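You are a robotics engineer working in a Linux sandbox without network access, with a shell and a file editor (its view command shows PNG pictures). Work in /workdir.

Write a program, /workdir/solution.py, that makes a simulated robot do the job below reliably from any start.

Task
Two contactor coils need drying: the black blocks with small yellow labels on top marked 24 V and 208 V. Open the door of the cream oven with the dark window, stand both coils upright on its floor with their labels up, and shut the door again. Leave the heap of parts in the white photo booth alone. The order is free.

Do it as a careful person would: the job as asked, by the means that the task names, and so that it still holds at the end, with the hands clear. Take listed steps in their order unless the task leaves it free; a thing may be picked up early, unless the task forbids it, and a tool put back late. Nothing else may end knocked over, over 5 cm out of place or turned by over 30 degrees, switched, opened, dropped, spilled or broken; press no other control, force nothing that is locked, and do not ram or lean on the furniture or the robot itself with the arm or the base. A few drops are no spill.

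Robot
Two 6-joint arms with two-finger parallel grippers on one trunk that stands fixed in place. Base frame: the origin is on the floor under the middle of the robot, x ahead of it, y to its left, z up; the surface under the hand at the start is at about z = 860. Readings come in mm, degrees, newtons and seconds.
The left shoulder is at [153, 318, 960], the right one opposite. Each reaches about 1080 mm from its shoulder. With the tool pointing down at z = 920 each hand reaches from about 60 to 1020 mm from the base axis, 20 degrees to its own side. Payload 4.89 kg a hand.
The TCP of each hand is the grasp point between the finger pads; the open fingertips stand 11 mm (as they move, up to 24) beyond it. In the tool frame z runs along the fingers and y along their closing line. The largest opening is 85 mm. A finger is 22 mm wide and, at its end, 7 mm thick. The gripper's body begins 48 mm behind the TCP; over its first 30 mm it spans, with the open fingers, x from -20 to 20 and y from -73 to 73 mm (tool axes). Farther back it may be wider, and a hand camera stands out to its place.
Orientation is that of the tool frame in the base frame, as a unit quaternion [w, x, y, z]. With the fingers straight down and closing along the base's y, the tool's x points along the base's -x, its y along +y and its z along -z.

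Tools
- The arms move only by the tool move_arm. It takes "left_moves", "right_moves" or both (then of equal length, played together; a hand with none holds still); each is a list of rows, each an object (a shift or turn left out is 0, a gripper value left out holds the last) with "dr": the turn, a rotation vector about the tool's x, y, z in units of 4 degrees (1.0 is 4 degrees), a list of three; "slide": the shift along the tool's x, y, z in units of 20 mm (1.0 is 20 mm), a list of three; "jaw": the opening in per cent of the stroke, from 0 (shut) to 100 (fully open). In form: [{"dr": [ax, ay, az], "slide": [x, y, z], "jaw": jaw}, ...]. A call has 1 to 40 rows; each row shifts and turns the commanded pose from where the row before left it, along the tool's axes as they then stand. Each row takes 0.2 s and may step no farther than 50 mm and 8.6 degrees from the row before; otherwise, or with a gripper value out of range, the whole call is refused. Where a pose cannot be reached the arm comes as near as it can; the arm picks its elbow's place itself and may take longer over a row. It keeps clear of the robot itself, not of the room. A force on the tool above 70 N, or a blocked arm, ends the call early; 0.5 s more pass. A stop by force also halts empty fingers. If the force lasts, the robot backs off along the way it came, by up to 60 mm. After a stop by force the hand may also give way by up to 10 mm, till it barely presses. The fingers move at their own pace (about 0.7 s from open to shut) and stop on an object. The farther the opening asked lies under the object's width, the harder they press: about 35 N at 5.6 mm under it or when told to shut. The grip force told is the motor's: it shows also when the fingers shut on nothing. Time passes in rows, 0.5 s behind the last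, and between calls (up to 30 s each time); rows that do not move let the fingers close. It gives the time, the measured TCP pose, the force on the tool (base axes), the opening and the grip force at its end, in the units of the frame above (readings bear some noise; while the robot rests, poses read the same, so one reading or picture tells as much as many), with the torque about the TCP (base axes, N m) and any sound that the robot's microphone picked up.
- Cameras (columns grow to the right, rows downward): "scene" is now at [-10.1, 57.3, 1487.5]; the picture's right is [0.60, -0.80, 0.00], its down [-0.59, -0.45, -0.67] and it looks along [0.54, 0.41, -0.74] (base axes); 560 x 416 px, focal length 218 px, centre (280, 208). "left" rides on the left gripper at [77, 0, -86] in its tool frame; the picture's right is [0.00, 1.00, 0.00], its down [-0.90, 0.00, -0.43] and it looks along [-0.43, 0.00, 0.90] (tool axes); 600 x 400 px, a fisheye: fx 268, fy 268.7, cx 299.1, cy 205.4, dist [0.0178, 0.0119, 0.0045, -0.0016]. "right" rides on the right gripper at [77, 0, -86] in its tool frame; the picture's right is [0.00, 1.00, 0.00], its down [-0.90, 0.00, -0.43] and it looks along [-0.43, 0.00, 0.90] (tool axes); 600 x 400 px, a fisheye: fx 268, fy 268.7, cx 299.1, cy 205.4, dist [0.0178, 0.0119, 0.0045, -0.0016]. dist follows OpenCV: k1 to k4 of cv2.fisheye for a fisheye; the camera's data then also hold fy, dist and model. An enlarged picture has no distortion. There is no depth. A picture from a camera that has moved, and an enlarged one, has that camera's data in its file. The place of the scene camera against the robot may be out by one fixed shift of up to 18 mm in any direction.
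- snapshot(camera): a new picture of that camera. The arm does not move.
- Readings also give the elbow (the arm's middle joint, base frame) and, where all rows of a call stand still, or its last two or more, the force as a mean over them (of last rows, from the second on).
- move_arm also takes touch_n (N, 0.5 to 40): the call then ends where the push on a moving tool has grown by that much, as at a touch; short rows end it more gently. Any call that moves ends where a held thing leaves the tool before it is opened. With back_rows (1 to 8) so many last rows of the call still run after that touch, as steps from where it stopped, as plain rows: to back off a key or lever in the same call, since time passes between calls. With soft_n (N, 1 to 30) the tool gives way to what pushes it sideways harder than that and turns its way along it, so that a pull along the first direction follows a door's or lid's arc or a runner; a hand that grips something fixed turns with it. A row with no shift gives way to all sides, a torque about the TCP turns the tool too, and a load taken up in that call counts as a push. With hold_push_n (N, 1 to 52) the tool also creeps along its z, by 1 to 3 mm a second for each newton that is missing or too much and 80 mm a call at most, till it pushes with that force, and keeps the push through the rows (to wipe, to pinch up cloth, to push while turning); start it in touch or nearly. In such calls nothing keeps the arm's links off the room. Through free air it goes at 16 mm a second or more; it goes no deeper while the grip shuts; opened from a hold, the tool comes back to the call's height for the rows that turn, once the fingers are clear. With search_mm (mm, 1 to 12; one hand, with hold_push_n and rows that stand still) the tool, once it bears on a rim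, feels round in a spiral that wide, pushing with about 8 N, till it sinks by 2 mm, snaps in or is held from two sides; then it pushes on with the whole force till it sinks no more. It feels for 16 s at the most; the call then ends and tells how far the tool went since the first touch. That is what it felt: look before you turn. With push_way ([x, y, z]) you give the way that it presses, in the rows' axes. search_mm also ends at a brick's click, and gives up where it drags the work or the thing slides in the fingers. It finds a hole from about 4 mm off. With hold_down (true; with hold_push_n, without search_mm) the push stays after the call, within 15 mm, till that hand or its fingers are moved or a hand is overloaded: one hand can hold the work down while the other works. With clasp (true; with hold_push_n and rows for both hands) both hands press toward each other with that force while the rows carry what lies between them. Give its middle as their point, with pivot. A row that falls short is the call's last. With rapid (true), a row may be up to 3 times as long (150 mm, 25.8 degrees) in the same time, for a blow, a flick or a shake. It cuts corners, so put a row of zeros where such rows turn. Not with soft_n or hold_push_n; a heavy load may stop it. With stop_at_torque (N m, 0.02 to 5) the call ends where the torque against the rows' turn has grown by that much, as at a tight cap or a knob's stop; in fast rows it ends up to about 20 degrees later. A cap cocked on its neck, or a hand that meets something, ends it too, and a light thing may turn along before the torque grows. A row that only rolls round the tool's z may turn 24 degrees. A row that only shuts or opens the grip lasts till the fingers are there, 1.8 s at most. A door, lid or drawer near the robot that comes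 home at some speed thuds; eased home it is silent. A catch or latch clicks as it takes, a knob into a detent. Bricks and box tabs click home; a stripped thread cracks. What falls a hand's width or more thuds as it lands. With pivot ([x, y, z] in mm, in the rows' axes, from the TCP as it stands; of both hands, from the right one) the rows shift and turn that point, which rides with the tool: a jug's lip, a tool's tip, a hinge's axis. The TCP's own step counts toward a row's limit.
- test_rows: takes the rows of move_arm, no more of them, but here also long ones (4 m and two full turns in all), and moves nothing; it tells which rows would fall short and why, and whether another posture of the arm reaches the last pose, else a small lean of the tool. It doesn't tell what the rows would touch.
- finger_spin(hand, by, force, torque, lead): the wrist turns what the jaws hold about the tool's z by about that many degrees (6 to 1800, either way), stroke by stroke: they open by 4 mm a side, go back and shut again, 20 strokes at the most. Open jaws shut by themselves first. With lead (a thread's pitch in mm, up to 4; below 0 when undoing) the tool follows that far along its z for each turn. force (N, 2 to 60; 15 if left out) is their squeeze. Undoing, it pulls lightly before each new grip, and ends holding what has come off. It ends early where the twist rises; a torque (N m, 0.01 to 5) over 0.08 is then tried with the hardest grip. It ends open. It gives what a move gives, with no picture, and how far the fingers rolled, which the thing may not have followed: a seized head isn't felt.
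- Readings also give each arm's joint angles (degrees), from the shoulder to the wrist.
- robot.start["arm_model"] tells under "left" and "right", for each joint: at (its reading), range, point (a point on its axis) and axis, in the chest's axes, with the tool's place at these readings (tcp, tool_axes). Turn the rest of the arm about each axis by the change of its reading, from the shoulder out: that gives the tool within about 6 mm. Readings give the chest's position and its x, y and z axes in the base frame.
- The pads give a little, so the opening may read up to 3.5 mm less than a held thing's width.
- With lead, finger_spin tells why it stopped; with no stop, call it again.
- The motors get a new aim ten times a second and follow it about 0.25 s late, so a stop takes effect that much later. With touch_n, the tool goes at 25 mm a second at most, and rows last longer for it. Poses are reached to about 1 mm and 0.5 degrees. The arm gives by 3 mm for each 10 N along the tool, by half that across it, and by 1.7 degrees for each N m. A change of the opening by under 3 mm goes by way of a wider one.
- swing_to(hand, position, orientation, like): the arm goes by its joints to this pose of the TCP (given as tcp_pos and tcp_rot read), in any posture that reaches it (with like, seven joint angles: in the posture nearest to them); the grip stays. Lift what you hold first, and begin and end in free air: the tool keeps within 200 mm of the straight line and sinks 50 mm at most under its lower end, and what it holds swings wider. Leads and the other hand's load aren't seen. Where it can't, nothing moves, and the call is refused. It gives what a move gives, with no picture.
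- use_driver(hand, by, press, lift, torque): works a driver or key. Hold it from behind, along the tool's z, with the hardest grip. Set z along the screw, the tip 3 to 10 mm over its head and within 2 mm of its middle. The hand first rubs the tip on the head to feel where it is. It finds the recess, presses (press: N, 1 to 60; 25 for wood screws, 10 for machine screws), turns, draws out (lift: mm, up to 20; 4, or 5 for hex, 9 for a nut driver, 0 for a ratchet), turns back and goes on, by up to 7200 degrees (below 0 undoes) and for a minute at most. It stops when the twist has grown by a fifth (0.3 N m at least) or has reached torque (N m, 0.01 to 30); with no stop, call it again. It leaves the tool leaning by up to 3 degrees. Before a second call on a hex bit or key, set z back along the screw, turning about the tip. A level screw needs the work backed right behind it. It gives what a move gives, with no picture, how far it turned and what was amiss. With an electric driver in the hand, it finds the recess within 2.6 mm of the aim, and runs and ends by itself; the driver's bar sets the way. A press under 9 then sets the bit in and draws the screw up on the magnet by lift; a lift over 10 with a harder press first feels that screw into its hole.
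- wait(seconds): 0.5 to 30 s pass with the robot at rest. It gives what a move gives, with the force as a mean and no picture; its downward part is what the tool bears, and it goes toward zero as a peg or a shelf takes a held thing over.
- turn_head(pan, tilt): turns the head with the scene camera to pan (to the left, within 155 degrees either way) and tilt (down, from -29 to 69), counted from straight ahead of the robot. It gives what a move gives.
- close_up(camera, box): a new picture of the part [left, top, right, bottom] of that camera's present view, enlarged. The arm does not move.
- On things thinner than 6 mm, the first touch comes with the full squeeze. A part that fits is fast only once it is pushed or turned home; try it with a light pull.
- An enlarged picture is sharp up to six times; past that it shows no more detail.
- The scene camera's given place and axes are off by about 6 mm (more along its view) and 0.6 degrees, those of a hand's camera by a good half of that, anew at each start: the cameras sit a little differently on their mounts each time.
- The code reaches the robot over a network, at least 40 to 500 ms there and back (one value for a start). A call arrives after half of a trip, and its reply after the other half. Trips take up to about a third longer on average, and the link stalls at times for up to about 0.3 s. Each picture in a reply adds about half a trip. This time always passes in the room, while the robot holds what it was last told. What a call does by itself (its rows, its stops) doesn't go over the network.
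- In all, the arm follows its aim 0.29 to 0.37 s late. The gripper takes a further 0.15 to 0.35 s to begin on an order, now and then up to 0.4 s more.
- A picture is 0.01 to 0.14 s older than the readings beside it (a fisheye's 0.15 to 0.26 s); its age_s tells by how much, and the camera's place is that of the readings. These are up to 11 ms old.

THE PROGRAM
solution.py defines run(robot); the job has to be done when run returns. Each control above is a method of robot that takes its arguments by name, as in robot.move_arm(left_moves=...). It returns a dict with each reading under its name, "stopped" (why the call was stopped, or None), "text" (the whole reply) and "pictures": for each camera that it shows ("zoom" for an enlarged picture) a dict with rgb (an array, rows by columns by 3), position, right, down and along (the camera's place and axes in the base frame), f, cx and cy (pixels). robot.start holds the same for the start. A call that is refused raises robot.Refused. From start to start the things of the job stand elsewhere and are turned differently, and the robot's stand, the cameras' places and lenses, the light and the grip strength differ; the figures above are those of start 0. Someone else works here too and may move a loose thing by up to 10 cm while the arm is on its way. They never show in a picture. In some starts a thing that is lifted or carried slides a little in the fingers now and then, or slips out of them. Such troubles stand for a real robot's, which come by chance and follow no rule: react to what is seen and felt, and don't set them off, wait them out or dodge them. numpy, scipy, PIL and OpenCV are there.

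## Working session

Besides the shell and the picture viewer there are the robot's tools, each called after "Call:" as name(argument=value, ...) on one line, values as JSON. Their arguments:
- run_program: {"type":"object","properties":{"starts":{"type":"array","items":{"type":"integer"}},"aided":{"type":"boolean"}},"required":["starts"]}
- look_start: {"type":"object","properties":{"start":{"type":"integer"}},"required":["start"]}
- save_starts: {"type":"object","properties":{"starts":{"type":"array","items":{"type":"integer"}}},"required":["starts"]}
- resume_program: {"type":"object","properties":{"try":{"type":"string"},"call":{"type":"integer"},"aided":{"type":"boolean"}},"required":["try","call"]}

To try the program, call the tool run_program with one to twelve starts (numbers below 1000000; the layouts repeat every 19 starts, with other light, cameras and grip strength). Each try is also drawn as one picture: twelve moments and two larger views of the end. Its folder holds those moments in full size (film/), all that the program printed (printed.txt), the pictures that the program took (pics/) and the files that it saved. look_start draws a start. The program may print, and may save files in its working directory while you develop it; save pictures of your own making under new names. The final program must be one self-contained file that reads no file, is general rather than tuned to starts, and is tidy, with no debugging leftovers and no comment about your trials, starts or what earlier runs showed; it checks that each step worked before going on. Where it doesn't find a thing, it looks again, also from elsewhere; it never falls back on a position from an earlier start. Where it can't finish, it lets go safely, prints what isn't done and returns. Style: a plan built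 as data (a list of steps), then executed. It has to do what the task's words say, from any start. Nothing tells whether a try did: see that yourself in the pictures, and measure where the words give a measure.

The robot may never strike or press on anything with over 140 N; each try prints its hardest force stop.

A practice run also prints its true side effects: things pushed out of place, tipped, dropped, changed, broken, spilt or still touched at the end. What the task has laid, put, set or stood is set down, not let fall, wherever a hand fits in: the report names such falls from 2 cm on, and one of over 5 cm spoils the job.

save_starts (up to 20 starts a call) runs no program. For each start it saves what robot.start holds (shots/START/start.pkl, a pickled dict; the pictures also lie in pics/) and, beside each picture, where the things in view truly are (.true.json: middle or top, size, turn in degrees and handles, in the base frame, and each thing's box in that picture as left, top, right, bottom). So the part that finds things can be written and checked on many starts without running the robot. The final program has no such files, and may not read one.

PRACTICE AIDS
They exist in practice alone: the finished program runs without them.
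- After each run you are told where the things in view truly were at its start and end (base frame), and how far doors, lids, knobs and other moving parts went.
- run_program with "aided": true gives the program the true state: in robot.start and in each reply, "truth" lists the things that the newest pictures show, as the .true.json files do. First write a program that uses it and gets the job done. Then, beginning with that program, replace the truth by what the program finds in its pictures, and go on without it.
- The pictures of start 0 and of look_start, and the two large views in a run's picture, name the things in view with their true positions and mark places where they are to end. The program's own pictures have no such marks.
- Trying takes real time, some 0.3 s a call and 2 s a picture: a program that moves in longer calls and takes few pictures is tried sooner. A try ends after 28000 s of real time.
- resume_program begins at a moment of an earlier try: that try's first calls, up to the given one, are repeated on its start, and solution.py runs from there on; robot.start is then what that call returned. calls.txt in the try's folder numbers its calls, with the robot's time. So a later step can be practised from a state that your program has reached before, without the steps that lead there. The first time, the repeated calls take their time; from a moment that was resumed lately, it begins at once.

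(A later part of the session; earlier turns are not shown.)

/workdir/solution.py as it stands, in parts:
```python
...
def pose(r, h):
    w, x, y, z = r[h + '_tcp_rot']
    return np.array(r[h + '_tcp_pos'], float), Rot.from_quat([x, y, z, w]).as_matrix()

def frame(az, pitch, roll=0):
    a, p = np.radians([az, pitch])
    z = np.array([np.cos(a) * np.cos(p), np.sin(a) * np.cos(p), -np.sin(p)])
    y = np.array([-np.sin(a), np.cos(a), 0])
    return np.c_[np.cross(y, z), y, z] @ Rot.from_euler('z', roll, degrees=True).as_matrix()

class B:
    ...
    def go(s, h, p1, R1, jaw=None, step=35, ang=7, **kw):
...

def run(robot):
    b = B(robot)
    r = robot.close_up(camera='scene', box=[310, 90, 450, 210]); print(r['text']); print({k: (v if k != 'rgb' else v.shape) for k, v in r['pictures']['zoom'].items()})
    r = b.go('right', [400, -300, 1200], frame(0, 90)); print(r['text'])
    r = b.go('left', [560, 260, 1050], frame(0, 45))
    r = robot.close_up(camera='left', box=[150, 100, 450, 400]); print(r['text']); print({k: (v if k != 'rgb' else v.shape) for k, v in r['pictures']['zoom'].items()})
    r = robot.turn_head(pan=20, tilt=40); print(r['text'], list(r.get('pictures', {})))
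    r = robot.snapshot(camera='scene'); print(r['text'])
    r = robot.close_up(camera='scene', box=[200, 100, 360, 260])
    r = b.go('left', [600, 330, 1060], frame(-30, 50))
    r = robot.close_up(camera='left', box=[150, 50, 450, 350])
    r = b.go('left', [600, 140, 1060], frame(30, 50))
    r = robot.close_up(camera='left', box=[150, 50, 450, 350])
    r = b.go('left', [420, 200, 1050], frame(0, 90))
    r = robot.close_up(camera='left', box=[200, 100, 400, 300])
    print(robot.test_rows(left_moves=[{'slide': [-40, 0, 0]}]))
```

Call:
run_program(starts=[0], aided=true)

```text
start 0: the program ran to its end; ended at 18 s after 14 calls; force stops 0; side effects: none; picture: runs/002_start0/film.png
truly, at the start (base frame, mm): dryer door middle [730.0, 247.0, 988.0], turned to 0.0 degrees (shut 0.0, open 110.0); contactor coil middle [282.0, 274.0, 896.0], turned 99.0 degrees; coil dryer chamber top [840.0, 243.0, 900.0], turned -90.0 degrees; contactor coil middle [398.0, 184.0, 896.0], turned 75.0 degrees; lid middle [470.0, -20.0, 949.0], turned -90.0 degrees; screw jar middle [470.0, -20.0, 906.0], turned -90.0 degrees; rubber stamp middle [554.0, -40.0, 899.0], turned -80.0 degrees; ink pad middle [639.0, -30.0, 866.0], turned -90.0 degrees; dryer heat dial middle [731.0, 100.0, 986.0], turned to -50.0 degrees (shut -50.0, open 50.0); test card middle [310.0, -25.0, 860.0], turned 0.0 degrees; kitchen scale middle [400.0, -200.0, 869.0], turned -90.0 degrees; printer power switch middle [707.0, -176.0, 945.0], turned to -25.0 degrees (shut -25.0, open 25.0); dryer heat switch middle [726.0, 100.0, 915.0], turned to -25.0 degrees (shut -25.0, open 25.0); print key middle [712.0, -240.0, 935.0], slid to -0.0 (shut 0.0, open 4.0); kitchen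 scale tare button middle [314.0, -255.0, 879.0], slid to -0.0 (shut 0.0, open 2.0); label roll middle [600.0, -300.0, 886.0], turned -90.0 degrees
truly, at the end (base frame, mm): dryer door middle [730.0, 247.0, 988.0], turned to 0.0 degrees (shut 0.0, open 110.0); contactor coil middle [282.0, 274.0, 896.0], turned 99.0 degrees; coil dryer chamber top [840.0, 243.0, 900.0], turned -90.0 degrees; contactor coil middle [398.0, 184.0, 896.0], turned 75.0 degrees; lid middle [470.0, -20.0, 949.0], turned -90.0 degrees; screw jar middle [470.0, -20.0, 906.0], turned -90.0 degrees; test card middle [310.0, -25.0, 860.0], turned 0.0 degrees; rubber stamp middle [554.0, -40.0, 899.0], turned -80.0 degrees; dryer heat dial middle [731.0, 100.0, 986.0], turned to -50.0 degrees (shut -50.0, open 50.0); kitchen scale tare button middle [314.0, -255.0, 879.0], slid to -0.0 (shut 0.0, open 2.0); kitchen scale middle [400.0, -200.0, 869.0], turned -90.0 degrees; dryer heat switch middle [726.0, 100.0, 915.0], turned to -25.0 degrees (shut -25.0, open 25.0); ink pad middle [639.0, -30.0, 866.0], turned -90.0 degrees; label roll middle [600.0, -300.0, 886.0], turned -90.0 degrees; print key middle [712.0, -240.0, 935.0], slid to -0.0 (shut 0.0, open 4.0); printer power switch middle [707.0, -176.0, 945.0], turned to -25.0 degrees (shut -25.0, open 25.0)
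truly, parts that move: dryer door turns from 0 (shut) to 110 (open) degrees: 0 at the start, 0 to 0 on the way, 0 at the end; dryer heat dial turns from -50 (shut) to 50 (open) degrees: -50 at the start, -50 to -50 on the way, -50 at the end; printer power switch turns from -25 (shut) to 25 (open) degrees: -25 at the start, -25 to -25 on the way, -25 at the end; dryer heat switch turns from -25 (shut) to 25 (open) degrees: -25 at the start, -25 to -25 on the way, -25 at the end; print key slides from 0 (shut) to 4 (open) mm: -0 at the start, -0 to -0 on the way, -0 at the end; kitchen scale tare button slides from 0 (shut) to 2 (open) mm: -0 at the start, -0 to -0 on the way, -0 at the end
 988.0], 'handles': [[690.0, 160.0, 988.0]], 'moves': 'turns', 'axis': [0.0, 0.0, -1.0], 'pivot': [728.0, 358.0, 860.0], 'now': 0.0, 'shut_open': [0.0, 110.0]}, {'name': 'contactor coil', 'centre': [282.0, 274.0, 896.0], 'size': [52.0, 21.0, 71.0], 'yaw': 99.0, 'tilt': 0, 'foot_top_z': [860.0, 931.0]}, {'name': 'contactor coil', 'centre': [398.0, 184.0, 896.0], 'size': [52.0, 21.0, 71.0], 'yaw': 75.0, 'tilt': 0, 'foot_top_z': [860.0, 931.0]}, {'name': 'lid', 'centre': [470.0, -20.0, 949.0], 'size': [51.0, 51.0, 15.0], 'yaw': -90.0, 'tilt': 0, 'foot_top_z': [941.0, 956.0]}, {'name': 'screw jar', 'centre': [470.0, -20.0, 906.0], 'size': [60.0, 60.0, 93.0], 'yaw': -90.0, 'tilt': 0, 'foot_top_z': [860.0, 953.0]}, {'name': 'test card', 'centre': [310.0, -25.0, 860.0], 'size': [100.0, 70.0, 0.0], 'yaw': 0.0, 'tilt': 0, 'foot_top_z': [860.0, 860.0]}, {'name': 'rubber stamp', 'centre': [554.0, -40.0, 899.0], 'size': [62.0, 32.0, 78.0], 'yaw': -80.0, 'tilt': 0, 'foot_top_z': [860.0, 938.0], 'handles': [[554.0, -40.0, 921.0]]}, {'name': 'dryer heat dial', 'centre': [731.0, 100.0, 986.0], 'handles':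 [[725.0, 100.0, 986.0]], 'moves': 'turns', 'axis': [1.0, 0.0, 0.0], 'pivot': [740.0, 100.0, 986.0], 'now': -50.0, 'shut_open': [-50.0, 50.0]}, {'name': 'kitchen scale tare button', 'centre': [314.0, -255.0, 879.0], 'handles': [[314.0, -255.0, 881.0]], 'moves': 'slides', 'axis': [0.0, 0.0, -1.0], 'now': -0.0, 'shut_open': [0.0, 2.0]}, {'name': 'kitchen scale', 'centre': [400.0, -200.0, 869.0], 'size': [170.0, 220.0, 18.0], 'yaw': -90.0, 'tilt': 0, 'foot_top_z': [860.0, 878.0]}, {'name': 'dryer heat switch', 'centre': [726.0, 100.0, 915.0], 'handles': [[721.0, 100.0, 913.0]], 'moves': 'turns', 'axis': [0.0, 1.0, 0.0], 'pivot': [740.0, 100.0, 922.0], 'now': -25.0, 'shut_open': [-25.0, 25.0]}, {'name': 'ink pad', 'centre': [639.0, -30.0, 866.0], 'size': [84.0, 56.0, 12.0], 'yaw': -90.0, 'tilt': 0, 'foot_top_z': [860.0, 872.0]}, {'name': 'label roll', 'centre': [600.0, -300.0, 886.0], 'size': [54.0, 54.0, 52.0], 'yaw': -90.0, 'tilt': 0, 'foot_top_z': [860.0, 912.0]}, {'name': 'print key', 'centre': [712.0, -240.0, 935.0], 'handles': [[712.0, -240.0, 940.0]], 'moves': 'slides', 'axis': [0.0, 0.0, -1.0], 'now': -0.0, 'shut_open': [0.0, 4.0]}, {'name': 'printer power switch', 'centre': [707.0, -176.0, 945.0], 'handles': [[705.0, -176.0, 950.0]], 'moves': 'turns', 'axis': [0.0, 1.0, 0.0], 'pivot': [714.0, -176.0, 931.0], 'now': -25.0, 'shut_open': [-25.0, 25.0]}], 'pictures': {}}
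```

```bash
cd /workdir/runs/002_start0; ls . pics; cut -c1-420 printed.txt | grep -v -E '^(left|right|chest|t:|head)' | head -40; cat calls.txt | cut -c1-150
```

```text
.:
calls.txt
film
film.png
pics
printed.txt
solution.py

pics:
000_left.json
000_left.png
000_right.json
000_right.png
000_scene.json
000_scene.png
001_zoom.json
001_zoom.png
005_zoom.json
005_zoom.png
007_scene.json
007_scene.png
008_zoom.json
008_zoom.png
010_zoom.json
010_zoom.png
013_zoom.json
013_zoom.png
015_zoom.json
015_zoom.png
3.47 times; it has an f, cx and cy of its own
{'position': array([ -10.1,   57.3, 1487.5]), 'right': array([ 0.6027, -0.798 ,  0.    ]), 'down': array([-0.5907, -0.4461, -0.6724]), 'along': array([ 0.5366,  0.4052, -0.7402]), 'f': 756.1, 'cx': -66.7, 'cy': 409.1, 'age_s': 0.112, 'rgb': (416, 560, 3)}
go right [ 400. -300. 1200.] err [-1.7  2.9  0. ] [-0.23 -0.11  0.  ] None [-2.0, -20.6, 0.0, 98.2, 77.7, 89.8, -2.0] []
go left [ 560.  260. 1050.] err [-0.2 -0.5 -1.8] [0.04 0.08 0.11] None [4.5, -6.2, 0.0, 132.7, 171.3, 93.1, 3.0] []
1.47 times; it has an f, cx and cy of its own
{'position': array([ 444.2,  259.9, 1055.3]), 'right': array([ 3.5e-03,  1.0e+00, -9.0e-04]), 'down': array([ 3.361e-01, -3.000e-04,  9.419e-01]), 'along': array([ 0.9419, -0.0036, -0.3361]), 'f': 393.9, 'cx': 297.5, 'cy': 196.3, 'age_s': 0.205, 'rgb': (600, 600, 3)}
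taken
go left [ 600.  330. 1060.] err [0.5 0.4 1.9] [-0.02 -0.31  0.01] None [-17.7, -6.7, 0.0, 124.9, 147.9, 61.4, -40.0] []
go left [ 600.  140. 1060.] err [-0.7  1.2 -0.3] [-0.18  0.11  0.1 ] None [27.1, 11.0, 0.0, 105.2, 140.4, 122.8, 49.9] []
go left [ 420.  200. 1050.] err [ 0.6 -1.1 -0.7] [ 0.34 -0.34 -0.11] None [12.9, -11.3, 0.0, 114.0, 103.0, 89.7, 13.0] []
{'stopped': None, 'text': 'left hand would fall short: row 1 (row 1: joint 3 at its end (1 is at the shoulder); short by 330.0 mm and 0.0 degrees; no clear posture reaches the last pose from here)', 'left hand would fall short': 'row 1 (row 1: joint 3 at its end (1 is at the shoulder); short by 330.0 mm and 0.0 degrees; no clear posture reaches the last pose from here)', 'truth': [{'name': 'dryer door', 'centre': [73
1 0.2 s close_up
2 3.0 s move_arm
3 6.2 s move_arm
4 6.5 s close_up
5 8.1 s turn_head
6 8.4 s snapshot
7 8.8 s close_up
8 10.8 s move_arm
9 11.1 s close_up
10 13.9 s move_arm
11 14.1 s close_up
12 16.8 s move_arm
13 17.0 s close_up
14 17.4 s test_rows
```

```bash
cd /workdir; cat > mont.py <<'E'
import sys
from PIL import Image
def mont(out, files, cols=3, scale=1.0):
    ims=[Image.open(f).convert('RGB') for f in files]
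    if scale!=1: ims=[i.resize((int(i.width*scale),int(i.height*scale)),Image.LANCZOS) for i in ims]
    w=max(i.width for i in ims); h=max(i.height for i in ims)
    M=Image.new('RGB',(w*min(cols,len(ims)),h*((len(ims)+cols-1)//cols)))
    for j,im in enumerate(ims): M.paste(im,((j%cols)*w,(j//cols)*h))
    M.save(out)
if __name__=='__main__': mont(sys.argv[1], sys.argv[4:], int(sys.argv[2]), float(sys.argv[3]))
E
python3 mont.py pics/a.png 3 1 runs/002_start0/pics/*_zoom.png
```

```text
(no output)
```

View /workdir/pics/a.png

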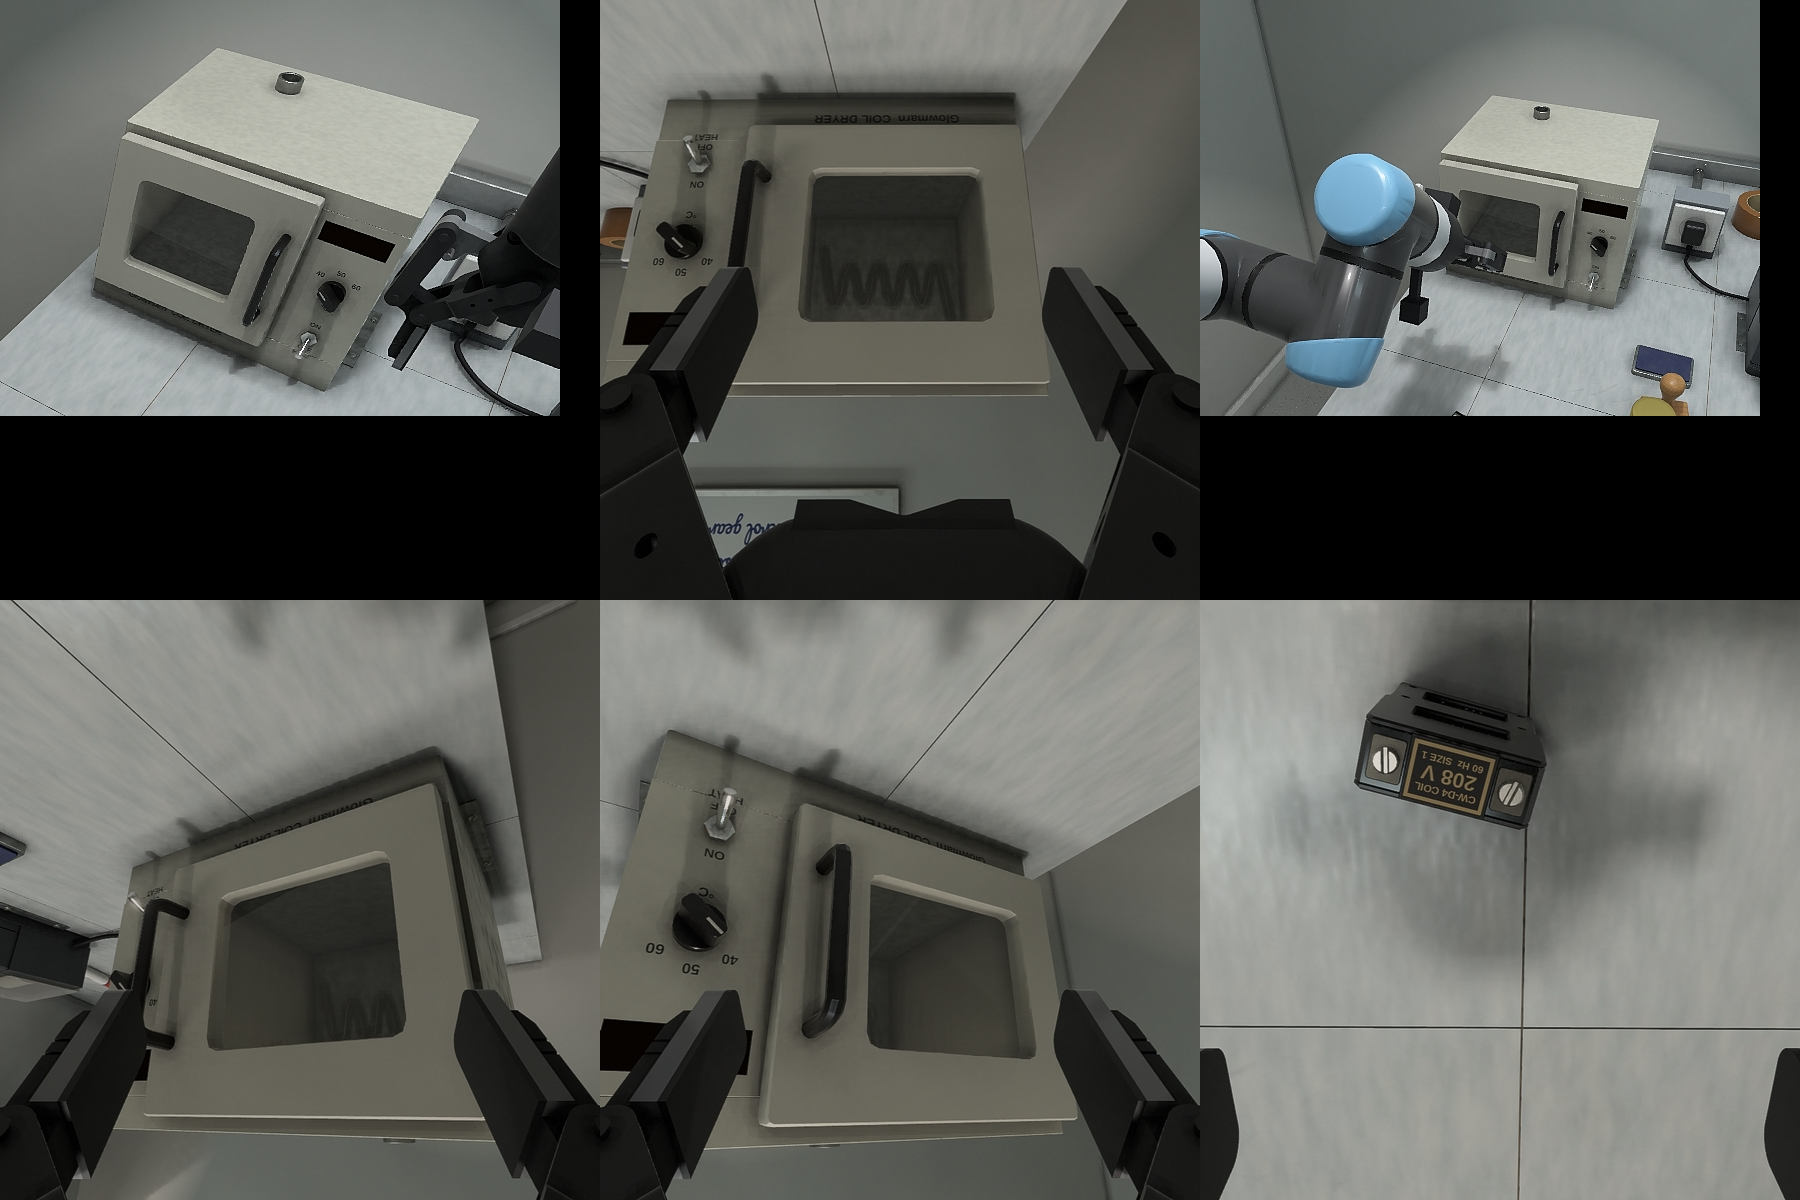

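```bash
cd /workdir; cat > tri.py <<'E'
import json, numpy as np
np.set_printoptions(precision=1, suppress=True, linewidth=150)
def cam(f): 
    c=json.load(open(f)); return {k:(np.array(v) if isinstance(v,list) else v) for k,v in c.items()}
def ray(c,u,v):
    d=c['right']*(u-c['cx'])/c['f']+c['down']*(v-c['cy'])/c['f']+c['along']; return d/np.linalg.norm(d)
def tri(obs):
    A=np.zeros((3,3)); b=np.zeros(3)
    for c,u,v in obs:
        d=ray(c,u,v); M=np.eye(3)-np.outer(d,d); A+=M; b+=M@c['position']
    p=np.linalg.solve(A,b)
    return p, np.array([np.linalg.norm(np.cross(p-c['position'],ray(c,u,v))) for c,u,v in obs])
def plane(c,u,v,ax,val):
    d=ray(c,u,v); return c['position']+d*(val-c['position'][ax])/d[ax]
E
python3 - <<'E'
from tri import *
d='runs/002_start0/pics/'
a,b,c=[cam(d+f'{n}_zoom.json') for n in ('005','010','013')]
s1,s2=cam(d+'001_zoom.json'),cam(d+'008_zoom.json')
print('door low right',tri([(a,149,126),(c,202,204)]))
print('door low left',tri([(a,417,125),(b,433,186),(c,441,277)]))
print('door top left',tri([(a,448,381),(c,476,517)]))
print('door top right',tri([(b,145,514),(c,161,522)]))
print('win low right',tri([(a,212,168),(b,221,295),(c,271,273)]))
print('win top right',tri([(a,198,321),(b,206,450),(c,267,447)]))
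print('win top left',tri([(a,395,321),(b,406,436),(c,436,459)]))
print('win low left',tri([(a,380,167),(b,388,249),(c,416,312)]))
print('handle low',tri([(a,152,166),(b,153,304),(c,241,252)]))
print('handle top',tri([(b,138,436),(c,231,412)]))
print('handle foot low',tri([(a,166,176),(b,183,312),(c,223,265)]))
print('handle foot top',tri([(b,168,442),(c,211,428)]))
print('body low right',tri([(a,67,100),(b,133,267),(c,69,131)]))
print('body low left',tri([(a,414,93),(b,436,146),(c,423,253)]))
print('body top left',tri([(a,444,395),(c,462,533)]))
print('top',[plane(s1,u,v,2,1100) for u,v in [(128,121),(218,48),(478,119),(422,218)]])
print('top',[plane(s2,u,v,2,1100) for u,v in [(241,152),(293,96),(458,120),(446,186)]])
E
```

```text
door low right (array([720.4, 140.8, 897.8]), array([0.5, 0.5]))
door low left (array([721.4, 355. , 895.2]), array([1. , 3.1, 3.7]))
door top left (array([ 722.8,  355.6, 1081.6]), array([0.3, 0.3]))
door top right (array([ 724.8,  139.8, 1082.4]), array([1., 1.]))
win low right (array([722.8, 192.6, 932.8]), array([0.3, 0.4, 0.4]))
win top right (array([ 721.1,  192.1, 1045.2]), array([0.2, 0.1, 0.3]))
win top left (array([ 722.3,  323.9, 1045.1]), array([0.7, 0.6, 0.6]))
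win low left (array([723.5, 323.1, 932. ]), array([0.7, 0.9, 0.6]))
handle low (array([690.4, 158.4, 945.5]), array([1.1, 0.8, 0.6]))
handle top (array([ 693. ,  158.7, 1035.9]), array([1.8, 1.8]))
handle foot low (array([719.6, 158.2, 940. ]), array([1.1, 0.5, 0.9]))
handle foot top (array([ 719.5,  158.6, 1038. ]), array([0.4, 0.4]))
body low right (array([740.4,  57.6, 860.1]), array([0.8, 0.5, 0.6]))
body low left (array([738. , 360. , 854.8]), array([0.4, 0.9, 0.9]))
body top left (array([ 738.5,  357.3, 1091.9]), array([0., 0.]))
top [array([ 724. ,  353.3, 1100. ]), array([ 956.8,  351.1, 1100. ]), array([ 952.1,   58.5, 1100. ]), array([ 720.7,   58.8, 1100. ])]
top [array([ 726.8,  356.9, 1100. ]), array([ 957.8,  352.9, 1100. ]), array([ 954.9,   61.5, 1100. ]), array([ 730.6,   52.6, 1100. ])]
```

```bash
cd /workdir; cp solution.py exp0.py; python3 - <<'E'
s=open('exp0.py').read()
head=s[:s.index('def run(robot)')]
head+='''
def rows_for(p0, R0, poses, jaw=None):
    rows = []
    for p, R in poses:
        row = {'dr': (np.degrees(Rot.from_matrix(R0.T @ R).as_rotvec()) / 4).tolist(), 'slide': (R0.T @ (p - p0) / 20).tolist()}
        if jaw is not None: row['jaw'] = jaw
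        rows.append(row); p0, R0 = p, R
    return rows
def Rz(a): return Rot.from_euler('z', a, degrees=True).as_matrix()
def st(r, h, tag=''):
    p, R = pose(r, h)
    d = [t['now'] for t in r.get('truth', []) if t['name'] == 'dryer door']
    print(tag, r['t'], p, 'F', r[h + '_wrist_force'], 'T', r[h + '_torque'], 'w', r[h + '_width'], r[h + '_finger_force'], r['stopped'], d, [k for k in r if not k.startswith(('left', 'right', 'chest', 'head')) and k not in ('t', 'text', 'stopped', 'truth', 'pictures')], r.get('sound'))
'''
open('head.py','w').write(head)
open('solution.py','w').write(head+'''
def run(robot):
    b = B(robot); h = 'left'
    b.go('right', [400, -300, 1200], frame(0, 90))
    st(robot.wait(seconds=0.5), 'right', 'wait')
    st(robot.move_arm(right_moves=[{}]), 'right', 'zero')
    st(robot.move_arm(right_moves=[{}] * 3), 'right', 'zero')
    R = frame(20, 45); H = np.array([690, 160, 990.]); P = np.array([728, 358, 0.])
    g = H - 5 * R[:, 2]
    b.go(h, g - 70 * R[:, 2], R, jaw=50)
    b.last = robot.wait(seconds=0.5); st(b.last, h, 'wait')
    b.go(h, g, R, step=15)
    r = robot.move_arm(left_moves=[{'jaw': 0}]); st(r, h, 'shut')
    p0, R0 = pose(r, h); a0 = 0
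    for a1, n in [(2, 2), (4, 2), (8, 2), (20, 4), (50, 8), (80, 8), (100, 6), (107, 4)]:
        ps = [(P + Rz(-a) @ (p0 - P), Rz(-a) @ R0) for a in np.linspace(a0, a1, n + 1)]
        r = robot.move_arm(left_moves=rows_for(*ps[0], ps[1:])); st(r, h, f'door {a1} {ps[-1][0].round(1)}'); a0 = a1
        if r['stopped']: return
    robot.close_up(camera='scene', box=[270, 90, 430, 230])
    b.last = robot.move_arm(left_moves=[{'jaw': 50}]); st(b.last, h, 'open')
    p, R = pose(b.last, h)
    b.go(h, p - 60 * R[:, 2], R)
    b.go(h, p - 60 * R[:, 2] + [0, 0, 180], R)
    b.go(h, [520, 230, 1200], frame(0, 50), jaw=100)
    b.go(h, [620, 220, 1010], frame(15, 42))
    robot.close_up(camera='left', box=[150, 50, 450, 350])
    b.go(h, [680, 200, 1000], frame(35, 42))
    robot.close_up(camera='left', box=[150, 50, 450, 350])
    b.go(h, [600, 170, 1060], frame(-10, 55))
    robot.close_up(camera='left', box=[150, 50, 450, 350])
    b.go(h, [500, 230, 1150], frame(0, 90))
    b.go('right', [450, -100, 1200], frame(90, 45))
    robot.close_up(camera='right', box=[200, 130, 400, 330])
    b.go(h, [500, 230, 1150], frame(90, 90), jaw=30)
    robot.close_up(camera='right', box=[200, 130, 400, 330])
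    r = robot.close_up(camera='scene', box=[270, 90, 430, 230]); print([t['now'] for t in r['truth'] if t['name'] == 'dryer door'])
''')
E
```

```text
(no output)
```

Call:
run_program(starts=[0], aided=true)

```text
start 0: the program ran to its end; ended at 57 s after 33 calls; force stops 0; side effects: none; picture: runs/003_start0/film.png
truly, at the start (base frame, mm): dryer door middle [730.0, 247.0, 988.0], turned to 0.0 degrees (shut 0.0, open 110.0); contactor coil middle [282.0, 274.0, 896.0], turned 99.0 degrees; coil dryer chamber top [840.0, 243.0, 900.0], turned -90.0 degrees; contactor coil middle [398.0, 184.0, 896.0], turned 75.0 degrees; lid middle [470.0, -20.0, 949.0], turned -90.0 degrees; screw jar middle [470.0, -20.0, 906.0], turned -90.0 degrees; rubber stamp middle [554.0, -40.0, 899.0], turned -80.0 degrees; ink pad middle [639.0, -30.0, 866.0], turned -90.0 degrees; dryer heat dial middle [731.0, 100.0, 986.0], turned to -50.0 degrees (shut -50.0, open 50.0); test card middle [310.0, -25.0, 860.0], turned 0.0 degrees; kitchen scale middle [400.0, -200.0, 869.0], turned -90.0 degrees; printer power switch middle [707.0, -176.0, 945.0], turned to -25.0 degrees (shut -25.0, open 25.0); dryer heat switch middle [726.0, 100.0, 915.0], turned to -25.0 degrees (shut -25.0, open 25.0); print key middle [712.0, -240.0, 935.0], slid to -0.0 (shut 0.0, open 4.0); kitchen scale tare button middle [314.0, -255.0, 879.0], slid to -0.0 (shut 0.0, open 2.0); label roll middle [600.0, -300.0, 886.0], turned -90.0 degrees
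truly, at the end (base frame, mm): dryer door middle [622.0, 389.0, 988.0], turned to 107.1 degrees (shut 0.0, open 110.0); contactor coil middle [282.0, 274.0, 896.0], turned 99.0 degrees; coil dryer chamber top [840.0, 243.0, 900.0], turned -90.0 degrees; contactor coil middle [398.0, 184.0, 896.0], turned 75.0 degrees; lid middle [470.0, -20.0, 949.0], turned -90.0 degrees; dryer heat dial middle [731.0, 100.0, 986.0], turned to -50.0 degrees (shut -50.0, open 50.0); screw jar middle [470.0, -20.0, 906.0], turned -90.0 degrees; rubber stamp middle [554.0, -40.0, 899.0], turned -80.0 degrees; kitchen scale middle [400.0, -200.0, 869.0], turned -90.0 degrees; dryer heat switch middle [726.0, 100.0, 915.0], turned to -25.0 degrees (shut -25.0, open 25.0); printer power switch middle [707.0, -176.0, 945.0], turned to -25.0 degrees (shut -25.0, open 25.0); test card middle [310.0, -25.0, 860.0], turned 0.0 degrees; kitchen scale tare button middle [314.0, -255.0, 879.0], slid to -0.0 (shut 0.0, open 2.0); ink pad middle [639.0, -30.0, 866.0], turned -90.0 degrees; print key middle [712.0, -240.0, 935.0], slid to -0.0 (shut 0.0, open 4.0); label roll middle [600.0, -300.0, 886.0], turned -90.0 degrees
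truly, parts that move: dryer door turns from 0 (shut) to 110 (open) degrees: 0 at the start, 0 to 107.1 on the way, 107.1 at the end; dryer heat dial turns from -50 (shut) to 50 (open) degrees: -50 at the start, -50 to -50 on the way, -50 at the end; printer power switch turns from -25 (shut) to 25 (open) degrees: -25 at the start, -25 to -25 on the way, -25 at the end; dryer heat switch turns from -25 (shut) to 25 (open) degrees: -25 at the start, -25 to -25 on the way, -25 at the end; print key slides from 0 (shut) to 4 (open) mm: -0 at the start, -0 to -0 on the way, -0 at the end; kitchen scale tare button slides from 0 (shut) to 2 (open) mm: -0 at the start, -0 to -0 on the way, -0 at the end
0.1 None [0.0] [] None
go left [686.67768488 158.79077619 993.53553391] err [ 1.3  0.2 -0.8] [-0.12 -0.   -0.14] None [20.7, 23.1, 0.0, 106.1, 166.3, 117.6, 31.5] []
shut 15.2 [687.9 159.1 992.8] F [-1.9, 0.3, 0.1] T [0.1, 0.11, 0.11] w 9.1 34.7 None [0.0] [] None
door 2 [681.  160.6 992.8] 16.5 [681.9 160.4 992.8] F [2.8, 1.4, 0.7] T [0.11, -0.09, 0.1] w 9.1 34.7 None [1.7] [] None
door 4 [674.1 162.4 992.8] 17.7 [674.1 162.3 992.8] F [0.9, -0.6, -0.8] T [0.0, -0.07, -0.05] w 9.1 34.3 None [4.0] [] None
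door 8 [660.6 166.6 992.8] 19.0 [660.7 166.4 992.6] F [-0.3, -0.5, 0.5] T [0.18, -0.27, 0.11] w 9.1 34.0 None [8.0] [] None
door 20 [622.3 184.8 992.8] 20.7 [622.1 185.  992.8] F [1.6, 2.5, -0.4] T [0.12, -0.14, -0.07] w 9.1 34.8 None [20.1] [] None
door 50 [549.9 260.9 992.8] 23.1 [549.6 261.7 992.9] F [0.4, 1.0, 0.5] T [-0.06, 0.01, 0.02] w 9.1 35.2 None [50.2] [] None
door 80 [525.2 363.  992.8] 25.7 [525.3 363.  993.1] F [-3.1, 0.6, 0.4] T [0.07, -0.02, -0.08] w 9.1 34.9 None [80.0] [] None
door 100 [539.1 432.  992.8] 27.8 [538.9 431.7 992.9] F [-1.5, 1.7, 0.4] T [-0.19, -0.14, 0.2] w 9.1 35.0 None [99.8] [] None
door 107 [549.5 454.5 992.8] 29.4 [549.7 454.5 992.8] F [-1.0, -0.5, 0.0] T [-0.09, -0.08, -0.08] w 9.1 34.9 None [107.0] [] None
open 31.5 [549.8 454.6 992.8] F [-0.4, 0.4, 0.8] T [0.01, -0.02, -0.01] w 43.0 0.0 None [107.1] [] None
go left [ 547.45585012  496.96379147 1035.22421636] err [0.5 1.5 2.6] [-0.11  0.1  -0.04] None [-41.9, 8.6, 0.0, 99.0, 75.7, 56.5, -138.5] []
go left [ 547.45585012  496.96379147 1215.22421636] err [ 0.6 -2.2 -2.6] [0.03 0.18 0.08] None [-41.6, 6.3, 0.0, 75.7, 50.5, 56.4, -138.1] []
go left [ 520.  230. 1200.] err [-3.2  1.1  3.8] [-0.08  0.12 -0.22] None [10.0, -18.9, 0.0, 114.2, 134.7, 96.4, 7.9] []
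go left [ 620.  220. 1010.] err [ 2.  -1.3  0.9] [ 0.26  0.34 -0.19] None [15.5, 11.6, 0.0, 122.3, 177.4, 111.8, 21.7] []
go left [ 680.  200. 1000.] err [ 0.7  0.6 -1.6] [ 0.24 -0.35  0.21] None [20.8, 23.0, 0.0, 105.8, 161.2, 127.9, 44.1] []
go left [ 600.  170. 1060.] err [-0.9 -0.8 -1.7] [-0.11 -0.16 -0.22] None [12.6, 2.0, 0.0, 116.3, 153.5, 91.7, 2.4] []
go left [ 500.  230. 1150.] err [1.9 0.6 2.5] [-0.23  0.11  0.23] None [7.1, -4.0, 0.0, 92.4, 88.3, 90.2, 6.9] []
go right [ 450. -100. 1200.] err [ 1.3 -1.3 -0.2] [-0.03 -0.26 -0.07] None [1.9, -13.0, 0.0, 104.0, 92.8, 44.9, -87.5] []
go left [ 500.  230. 1150.] err [ 0.2 -0.2 -1.4] [-0.08  0.24 -0.32] None [7.0, -4.3, 0.0, 93.3, 89.0, 89.8, 97.3] []
[107.1]
```

```bash
cd /workdir; head -7 runs/003_start0/printed.txt | cut -c1-220; ls runs/003_start0/pics/*zoom.png; python3 mont.py pics/a.png 3 1 $(ls runs/003_start0/pics/*_zoom.png | head -6)
```

```text
go right [ 400. -300. 1200.] err [-1.2  2.7 -0.2] [-0.23 -0.11  0.  ] None [-2.1, -20.5, 0.0, 98.2, 77.7, 89.8, -2.1] []
wait 3.8 [ 399.1 -297.  1199.9] F [0.1, -0.7, -0.1] T [0.05, 0.01, 0.0] w 85.4 0.1 None [0.0] [] None
zero 4.9 [ 399.1 -297.  1199.9] F [-0.1, -0.9, 0.1] T [0.0, 0.01, 0.03] w 85.4 0.0 None [0.0] [] None
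zero 6.3 [ 399.1 -297.  1199.9] F [0.4, 0.0, 0.1] T [-0.03, 0.01, 0.0] w 85.4 0.0 None [0.0] [] None
go left [ 640.16527317  141.8616428  1043.03300859] err [-1.2 -0.1  1.2] [ 0.03 -0.13  0.17] None [24.4, 15.0, 0.0, 108.1, 158.7, 119.6, 34.5] []
wait 11.5 [ 639.   141.8 1044.1] F [-1.2, -0.5, -0.1] T [0.04, 0.02, -0.01] w 42.3 0.1 None [0.0] [] None
go left [686.67768488 158.79077619 993.53553391] err [ 1.3  0.2 -0.8] [-0.12 -0.   -0.14] None [20.7, 23.1, 0.0, 106.1, 166.3, 117.6, 31.5] []
runs/003_start0/pics/022_zoom.png
runs/003_start0/pics/030_zoom.png
runs/003_start0/pics/032_zoom.png
runs/003_start0/pics/034_zoom.png
runs/003_start0/pics/039_zoom.png
runs/003_start0/pics/041_zoom.png
runs/003_start0/pics/042_zoom.png
```

View /workdir/pics/a.png

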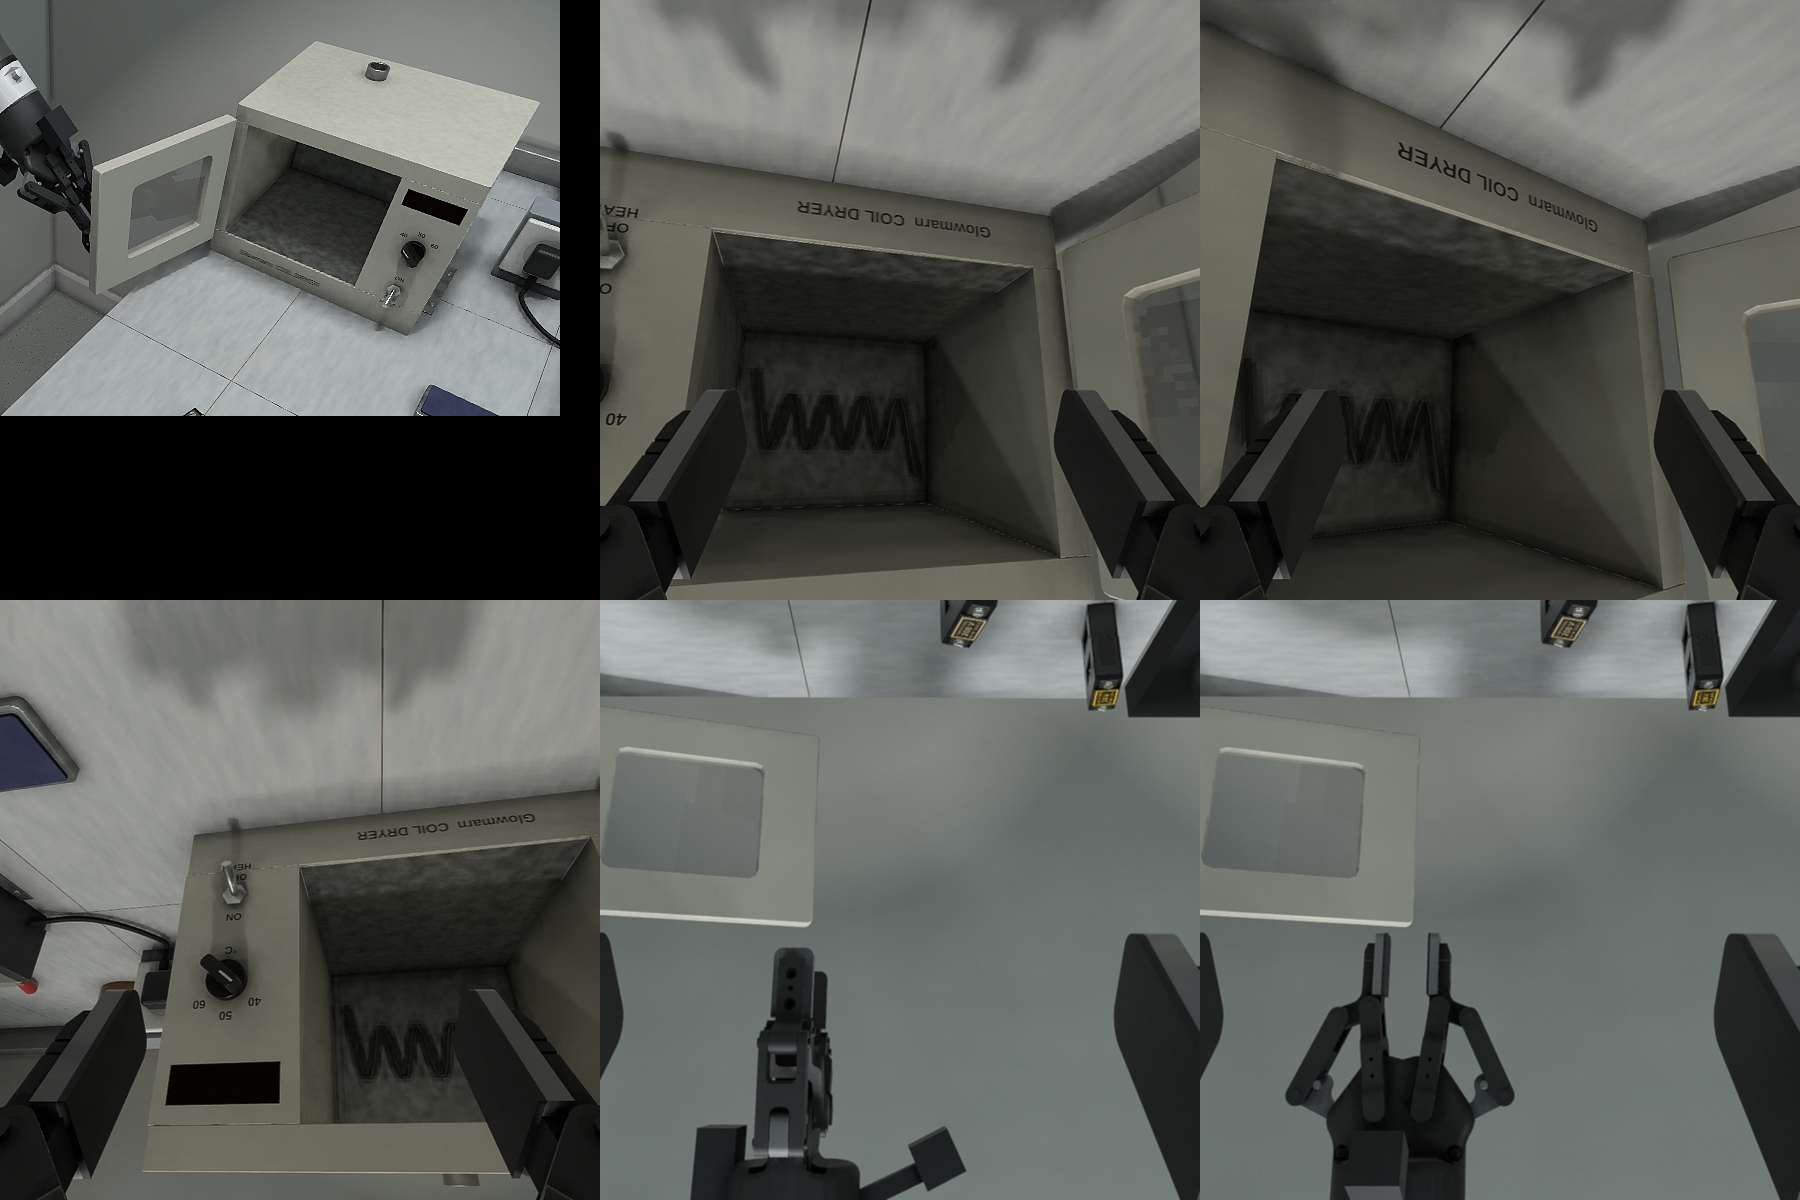

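```bash
cd /workdir; python3 - <<'E'
from tri import *
d='runs/003_start0/pics/'
s,a,b,c,g1,g2=[cam(d+f'{n}_zoom.json') for n in ('022','030','032','034','039','041')]
print('open low right',tri([(a,111,231),(b,77,158),(c,300,267)]))
print('open low left',tri([(a,434,268),(b,434,272),(c,591,238)]))
print('open top left',tri([(a,460,556),(b,463,588)]))
print('open top right',plane(c,299,524,0,740))
print('back low left',tri([(a,326,343),(b,253,338),(c,507,364)]))
print('back top left',tri([(a,328,503),(b,249,521)]))
print('body top right',plane(c,143,571,0,740), 'low right',plane(c,194,235,0,740))
print('display',[plane(c,u,v,0,740) for u,v in [(172,465),(280,462),(280,503),(165,505)]])
print('dial',plane(c,226,380,0,738), plane(c,206,380,0,738),'switch',plane(c,234,293,0,738))
print('door inner', [plane(s,u,v,2,z) for u,v,z in [(100,167,1082),(92,165,1082),(235,118,1082),(227,114,1082),(96,293,895)]])
print('top',[plane(s,u,v,2,1092) for u,v in [(238,103),(316,41),(540,103),(493,187),(378,75)]])
T=np.array([500,230,1150])
print('side',[(plane(g1,u,v,1,230)-T) for u,v in [(195,348),(243,527),(266,570),(237,593),(213,545),(95,527),(146,527),(90,598)][:0]+[(195,348),(346,527),(366,570),(336,593),(309,545),(95,527),(146,527),(90,598),(258,575),(135,575),(290,565),(298,585)]])
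print('front',[(plane(g2,u,v,1,230)-T) for u,v in [(183,333),(85,495),(315,495),(126,520),(274,520),(133,590),(270,590),(135,405),(272,405),(163,350),(250,350),(200,457)]])
print('box',[(plane(g2,u,v,1,230-55)-T) for u,v in [(141,560),(199,560)]])
s0=cam('shots/0/pics/000_scene.json')
print('room corner',plane(s0,272,190,2,0), plane(s0,130,308,2,0), 'table',[plane(s0,u,v,2,860) for u,v in [(313,172),(262,238),(300,300),(400,365)]])
s7=cam('shots/7/pics/000_scene.json')
print('room corner',plane(s7,150,250,2,0), 'table',[plane(s7,u,v,2,860) for u,v in [(228,132),(272,292)]])
s1=cam('shots/1/pics/000_scene.json')
print('booth',plane(s1,428,165,2,860),'plate',[plane(s1,u,v,2,797) for u,v in [(195,338),(555,388)]])
E
```

```text
open low right (array([743.1, 144.1, 900. ]), array([1.3, 0.5, 1.6]))
open low left (array([739.8, 342.5, 900.9]), array([0.2, 0.9, 1. ]))
open top left (array([ 738.2,  340.7, 1070.2]), array([0.2, 0.2]))
open top right [ 740.   145.7 1071.3]
back low left (array([971.3, 345. , 898.8]), array([1.9, 1.1, 1.5]))
back top left (array([ 962.8,  341.5, 1071.5]), array([0.3, 0.3]))
body top right [ 740.    60.1 1093.6] low right [740.   59.3 860.7]
display [array([ 740. ,   68.2, 1039. ]), array([ 740. ,  134.6, 1039.1]), array([ 740. ,  135.1, 1060.8]), array([ 740. ,   67.4, 1061. ])]
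dial [738.   98.1 987.6] [738.   84.5 986.8] switch [738.   98.3 921.3]
door inner [array([ 528.4,  424.1, 1082. ]), array([ 526.3,  433.8, 1082. ]), array([ 721.7,  353.7, 1082. ]), array([ 724.7,  366.5, 1082. ]), array([522.3, 419. , 895. ])]
top [array([ 740.1,  361.2, 1092. ]), array([ 977.1,  357.4, 1092. ]), array([ 970. ,   56.8, 1092. ]), array([ 736.8,   56.9, 1092. ]), array([ 923.7,  247.3, 1092. ])]
side [array([ 14.6,   0. , -16.7]), array([-77.2,   0. ,  86.4]), array([-88. ,   0. , 108.8]), array([-70.8,   0. , 120.5]), array([-55.8,   0. ,  95.9]), array([67.5,  0. , 86.3]), array([38.1,  0. , 86.3]), array([ 66.9,   0. , 122.9]), array([-26.9,   0. , 111.3]), array([ 42.6,   0. , 111.3]), array([-45. ,   0. , 106.2]), array([-49.5,   0. , 116.4])]
front [array([ 22.9,  -0. , -26.4]), array([75.3, -0. , 68.7]), array([-59.2,  -0. ,  68.9]), array([50.2, -0. , 82.3]), array([-35.4,  -0. ,  82.4]), array([ 43.5,  -0. , 118.6]), array([-33.5,  -0. , 118.7]), array([49.8, -0. , 17.6]), array([-33.6,  -0. ,  17.7]), array([ 34.8,  -0. , -15.7]), array([-19.5,  -0. , -15.7]), array([ 8.9, -0. , 47.7])]
box [array([ 29.1, -55. ,  97.6]), array([  0.1, -55. ,  97.6])]
room corner [1213.6 1080.9    0. ] [-221.  1120.6    0. ] table [array([713.2, 414.3, 860. ]), array([295.6, 366. , 860. ]), array([199.9, 145.4, 860. ]), array([ 216.9, -124.7,  860. ])]
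room corner [1390.4  594.8    0. ] table [array([1387.3, -131.3,  860. ]), array([ 337.7, -106.6,  860. ])]
booth [ 913.9 -408.3  860. ] plate [array([168.3, 261.3, 797. ]), array([ 214., -565.,  797.])]
```

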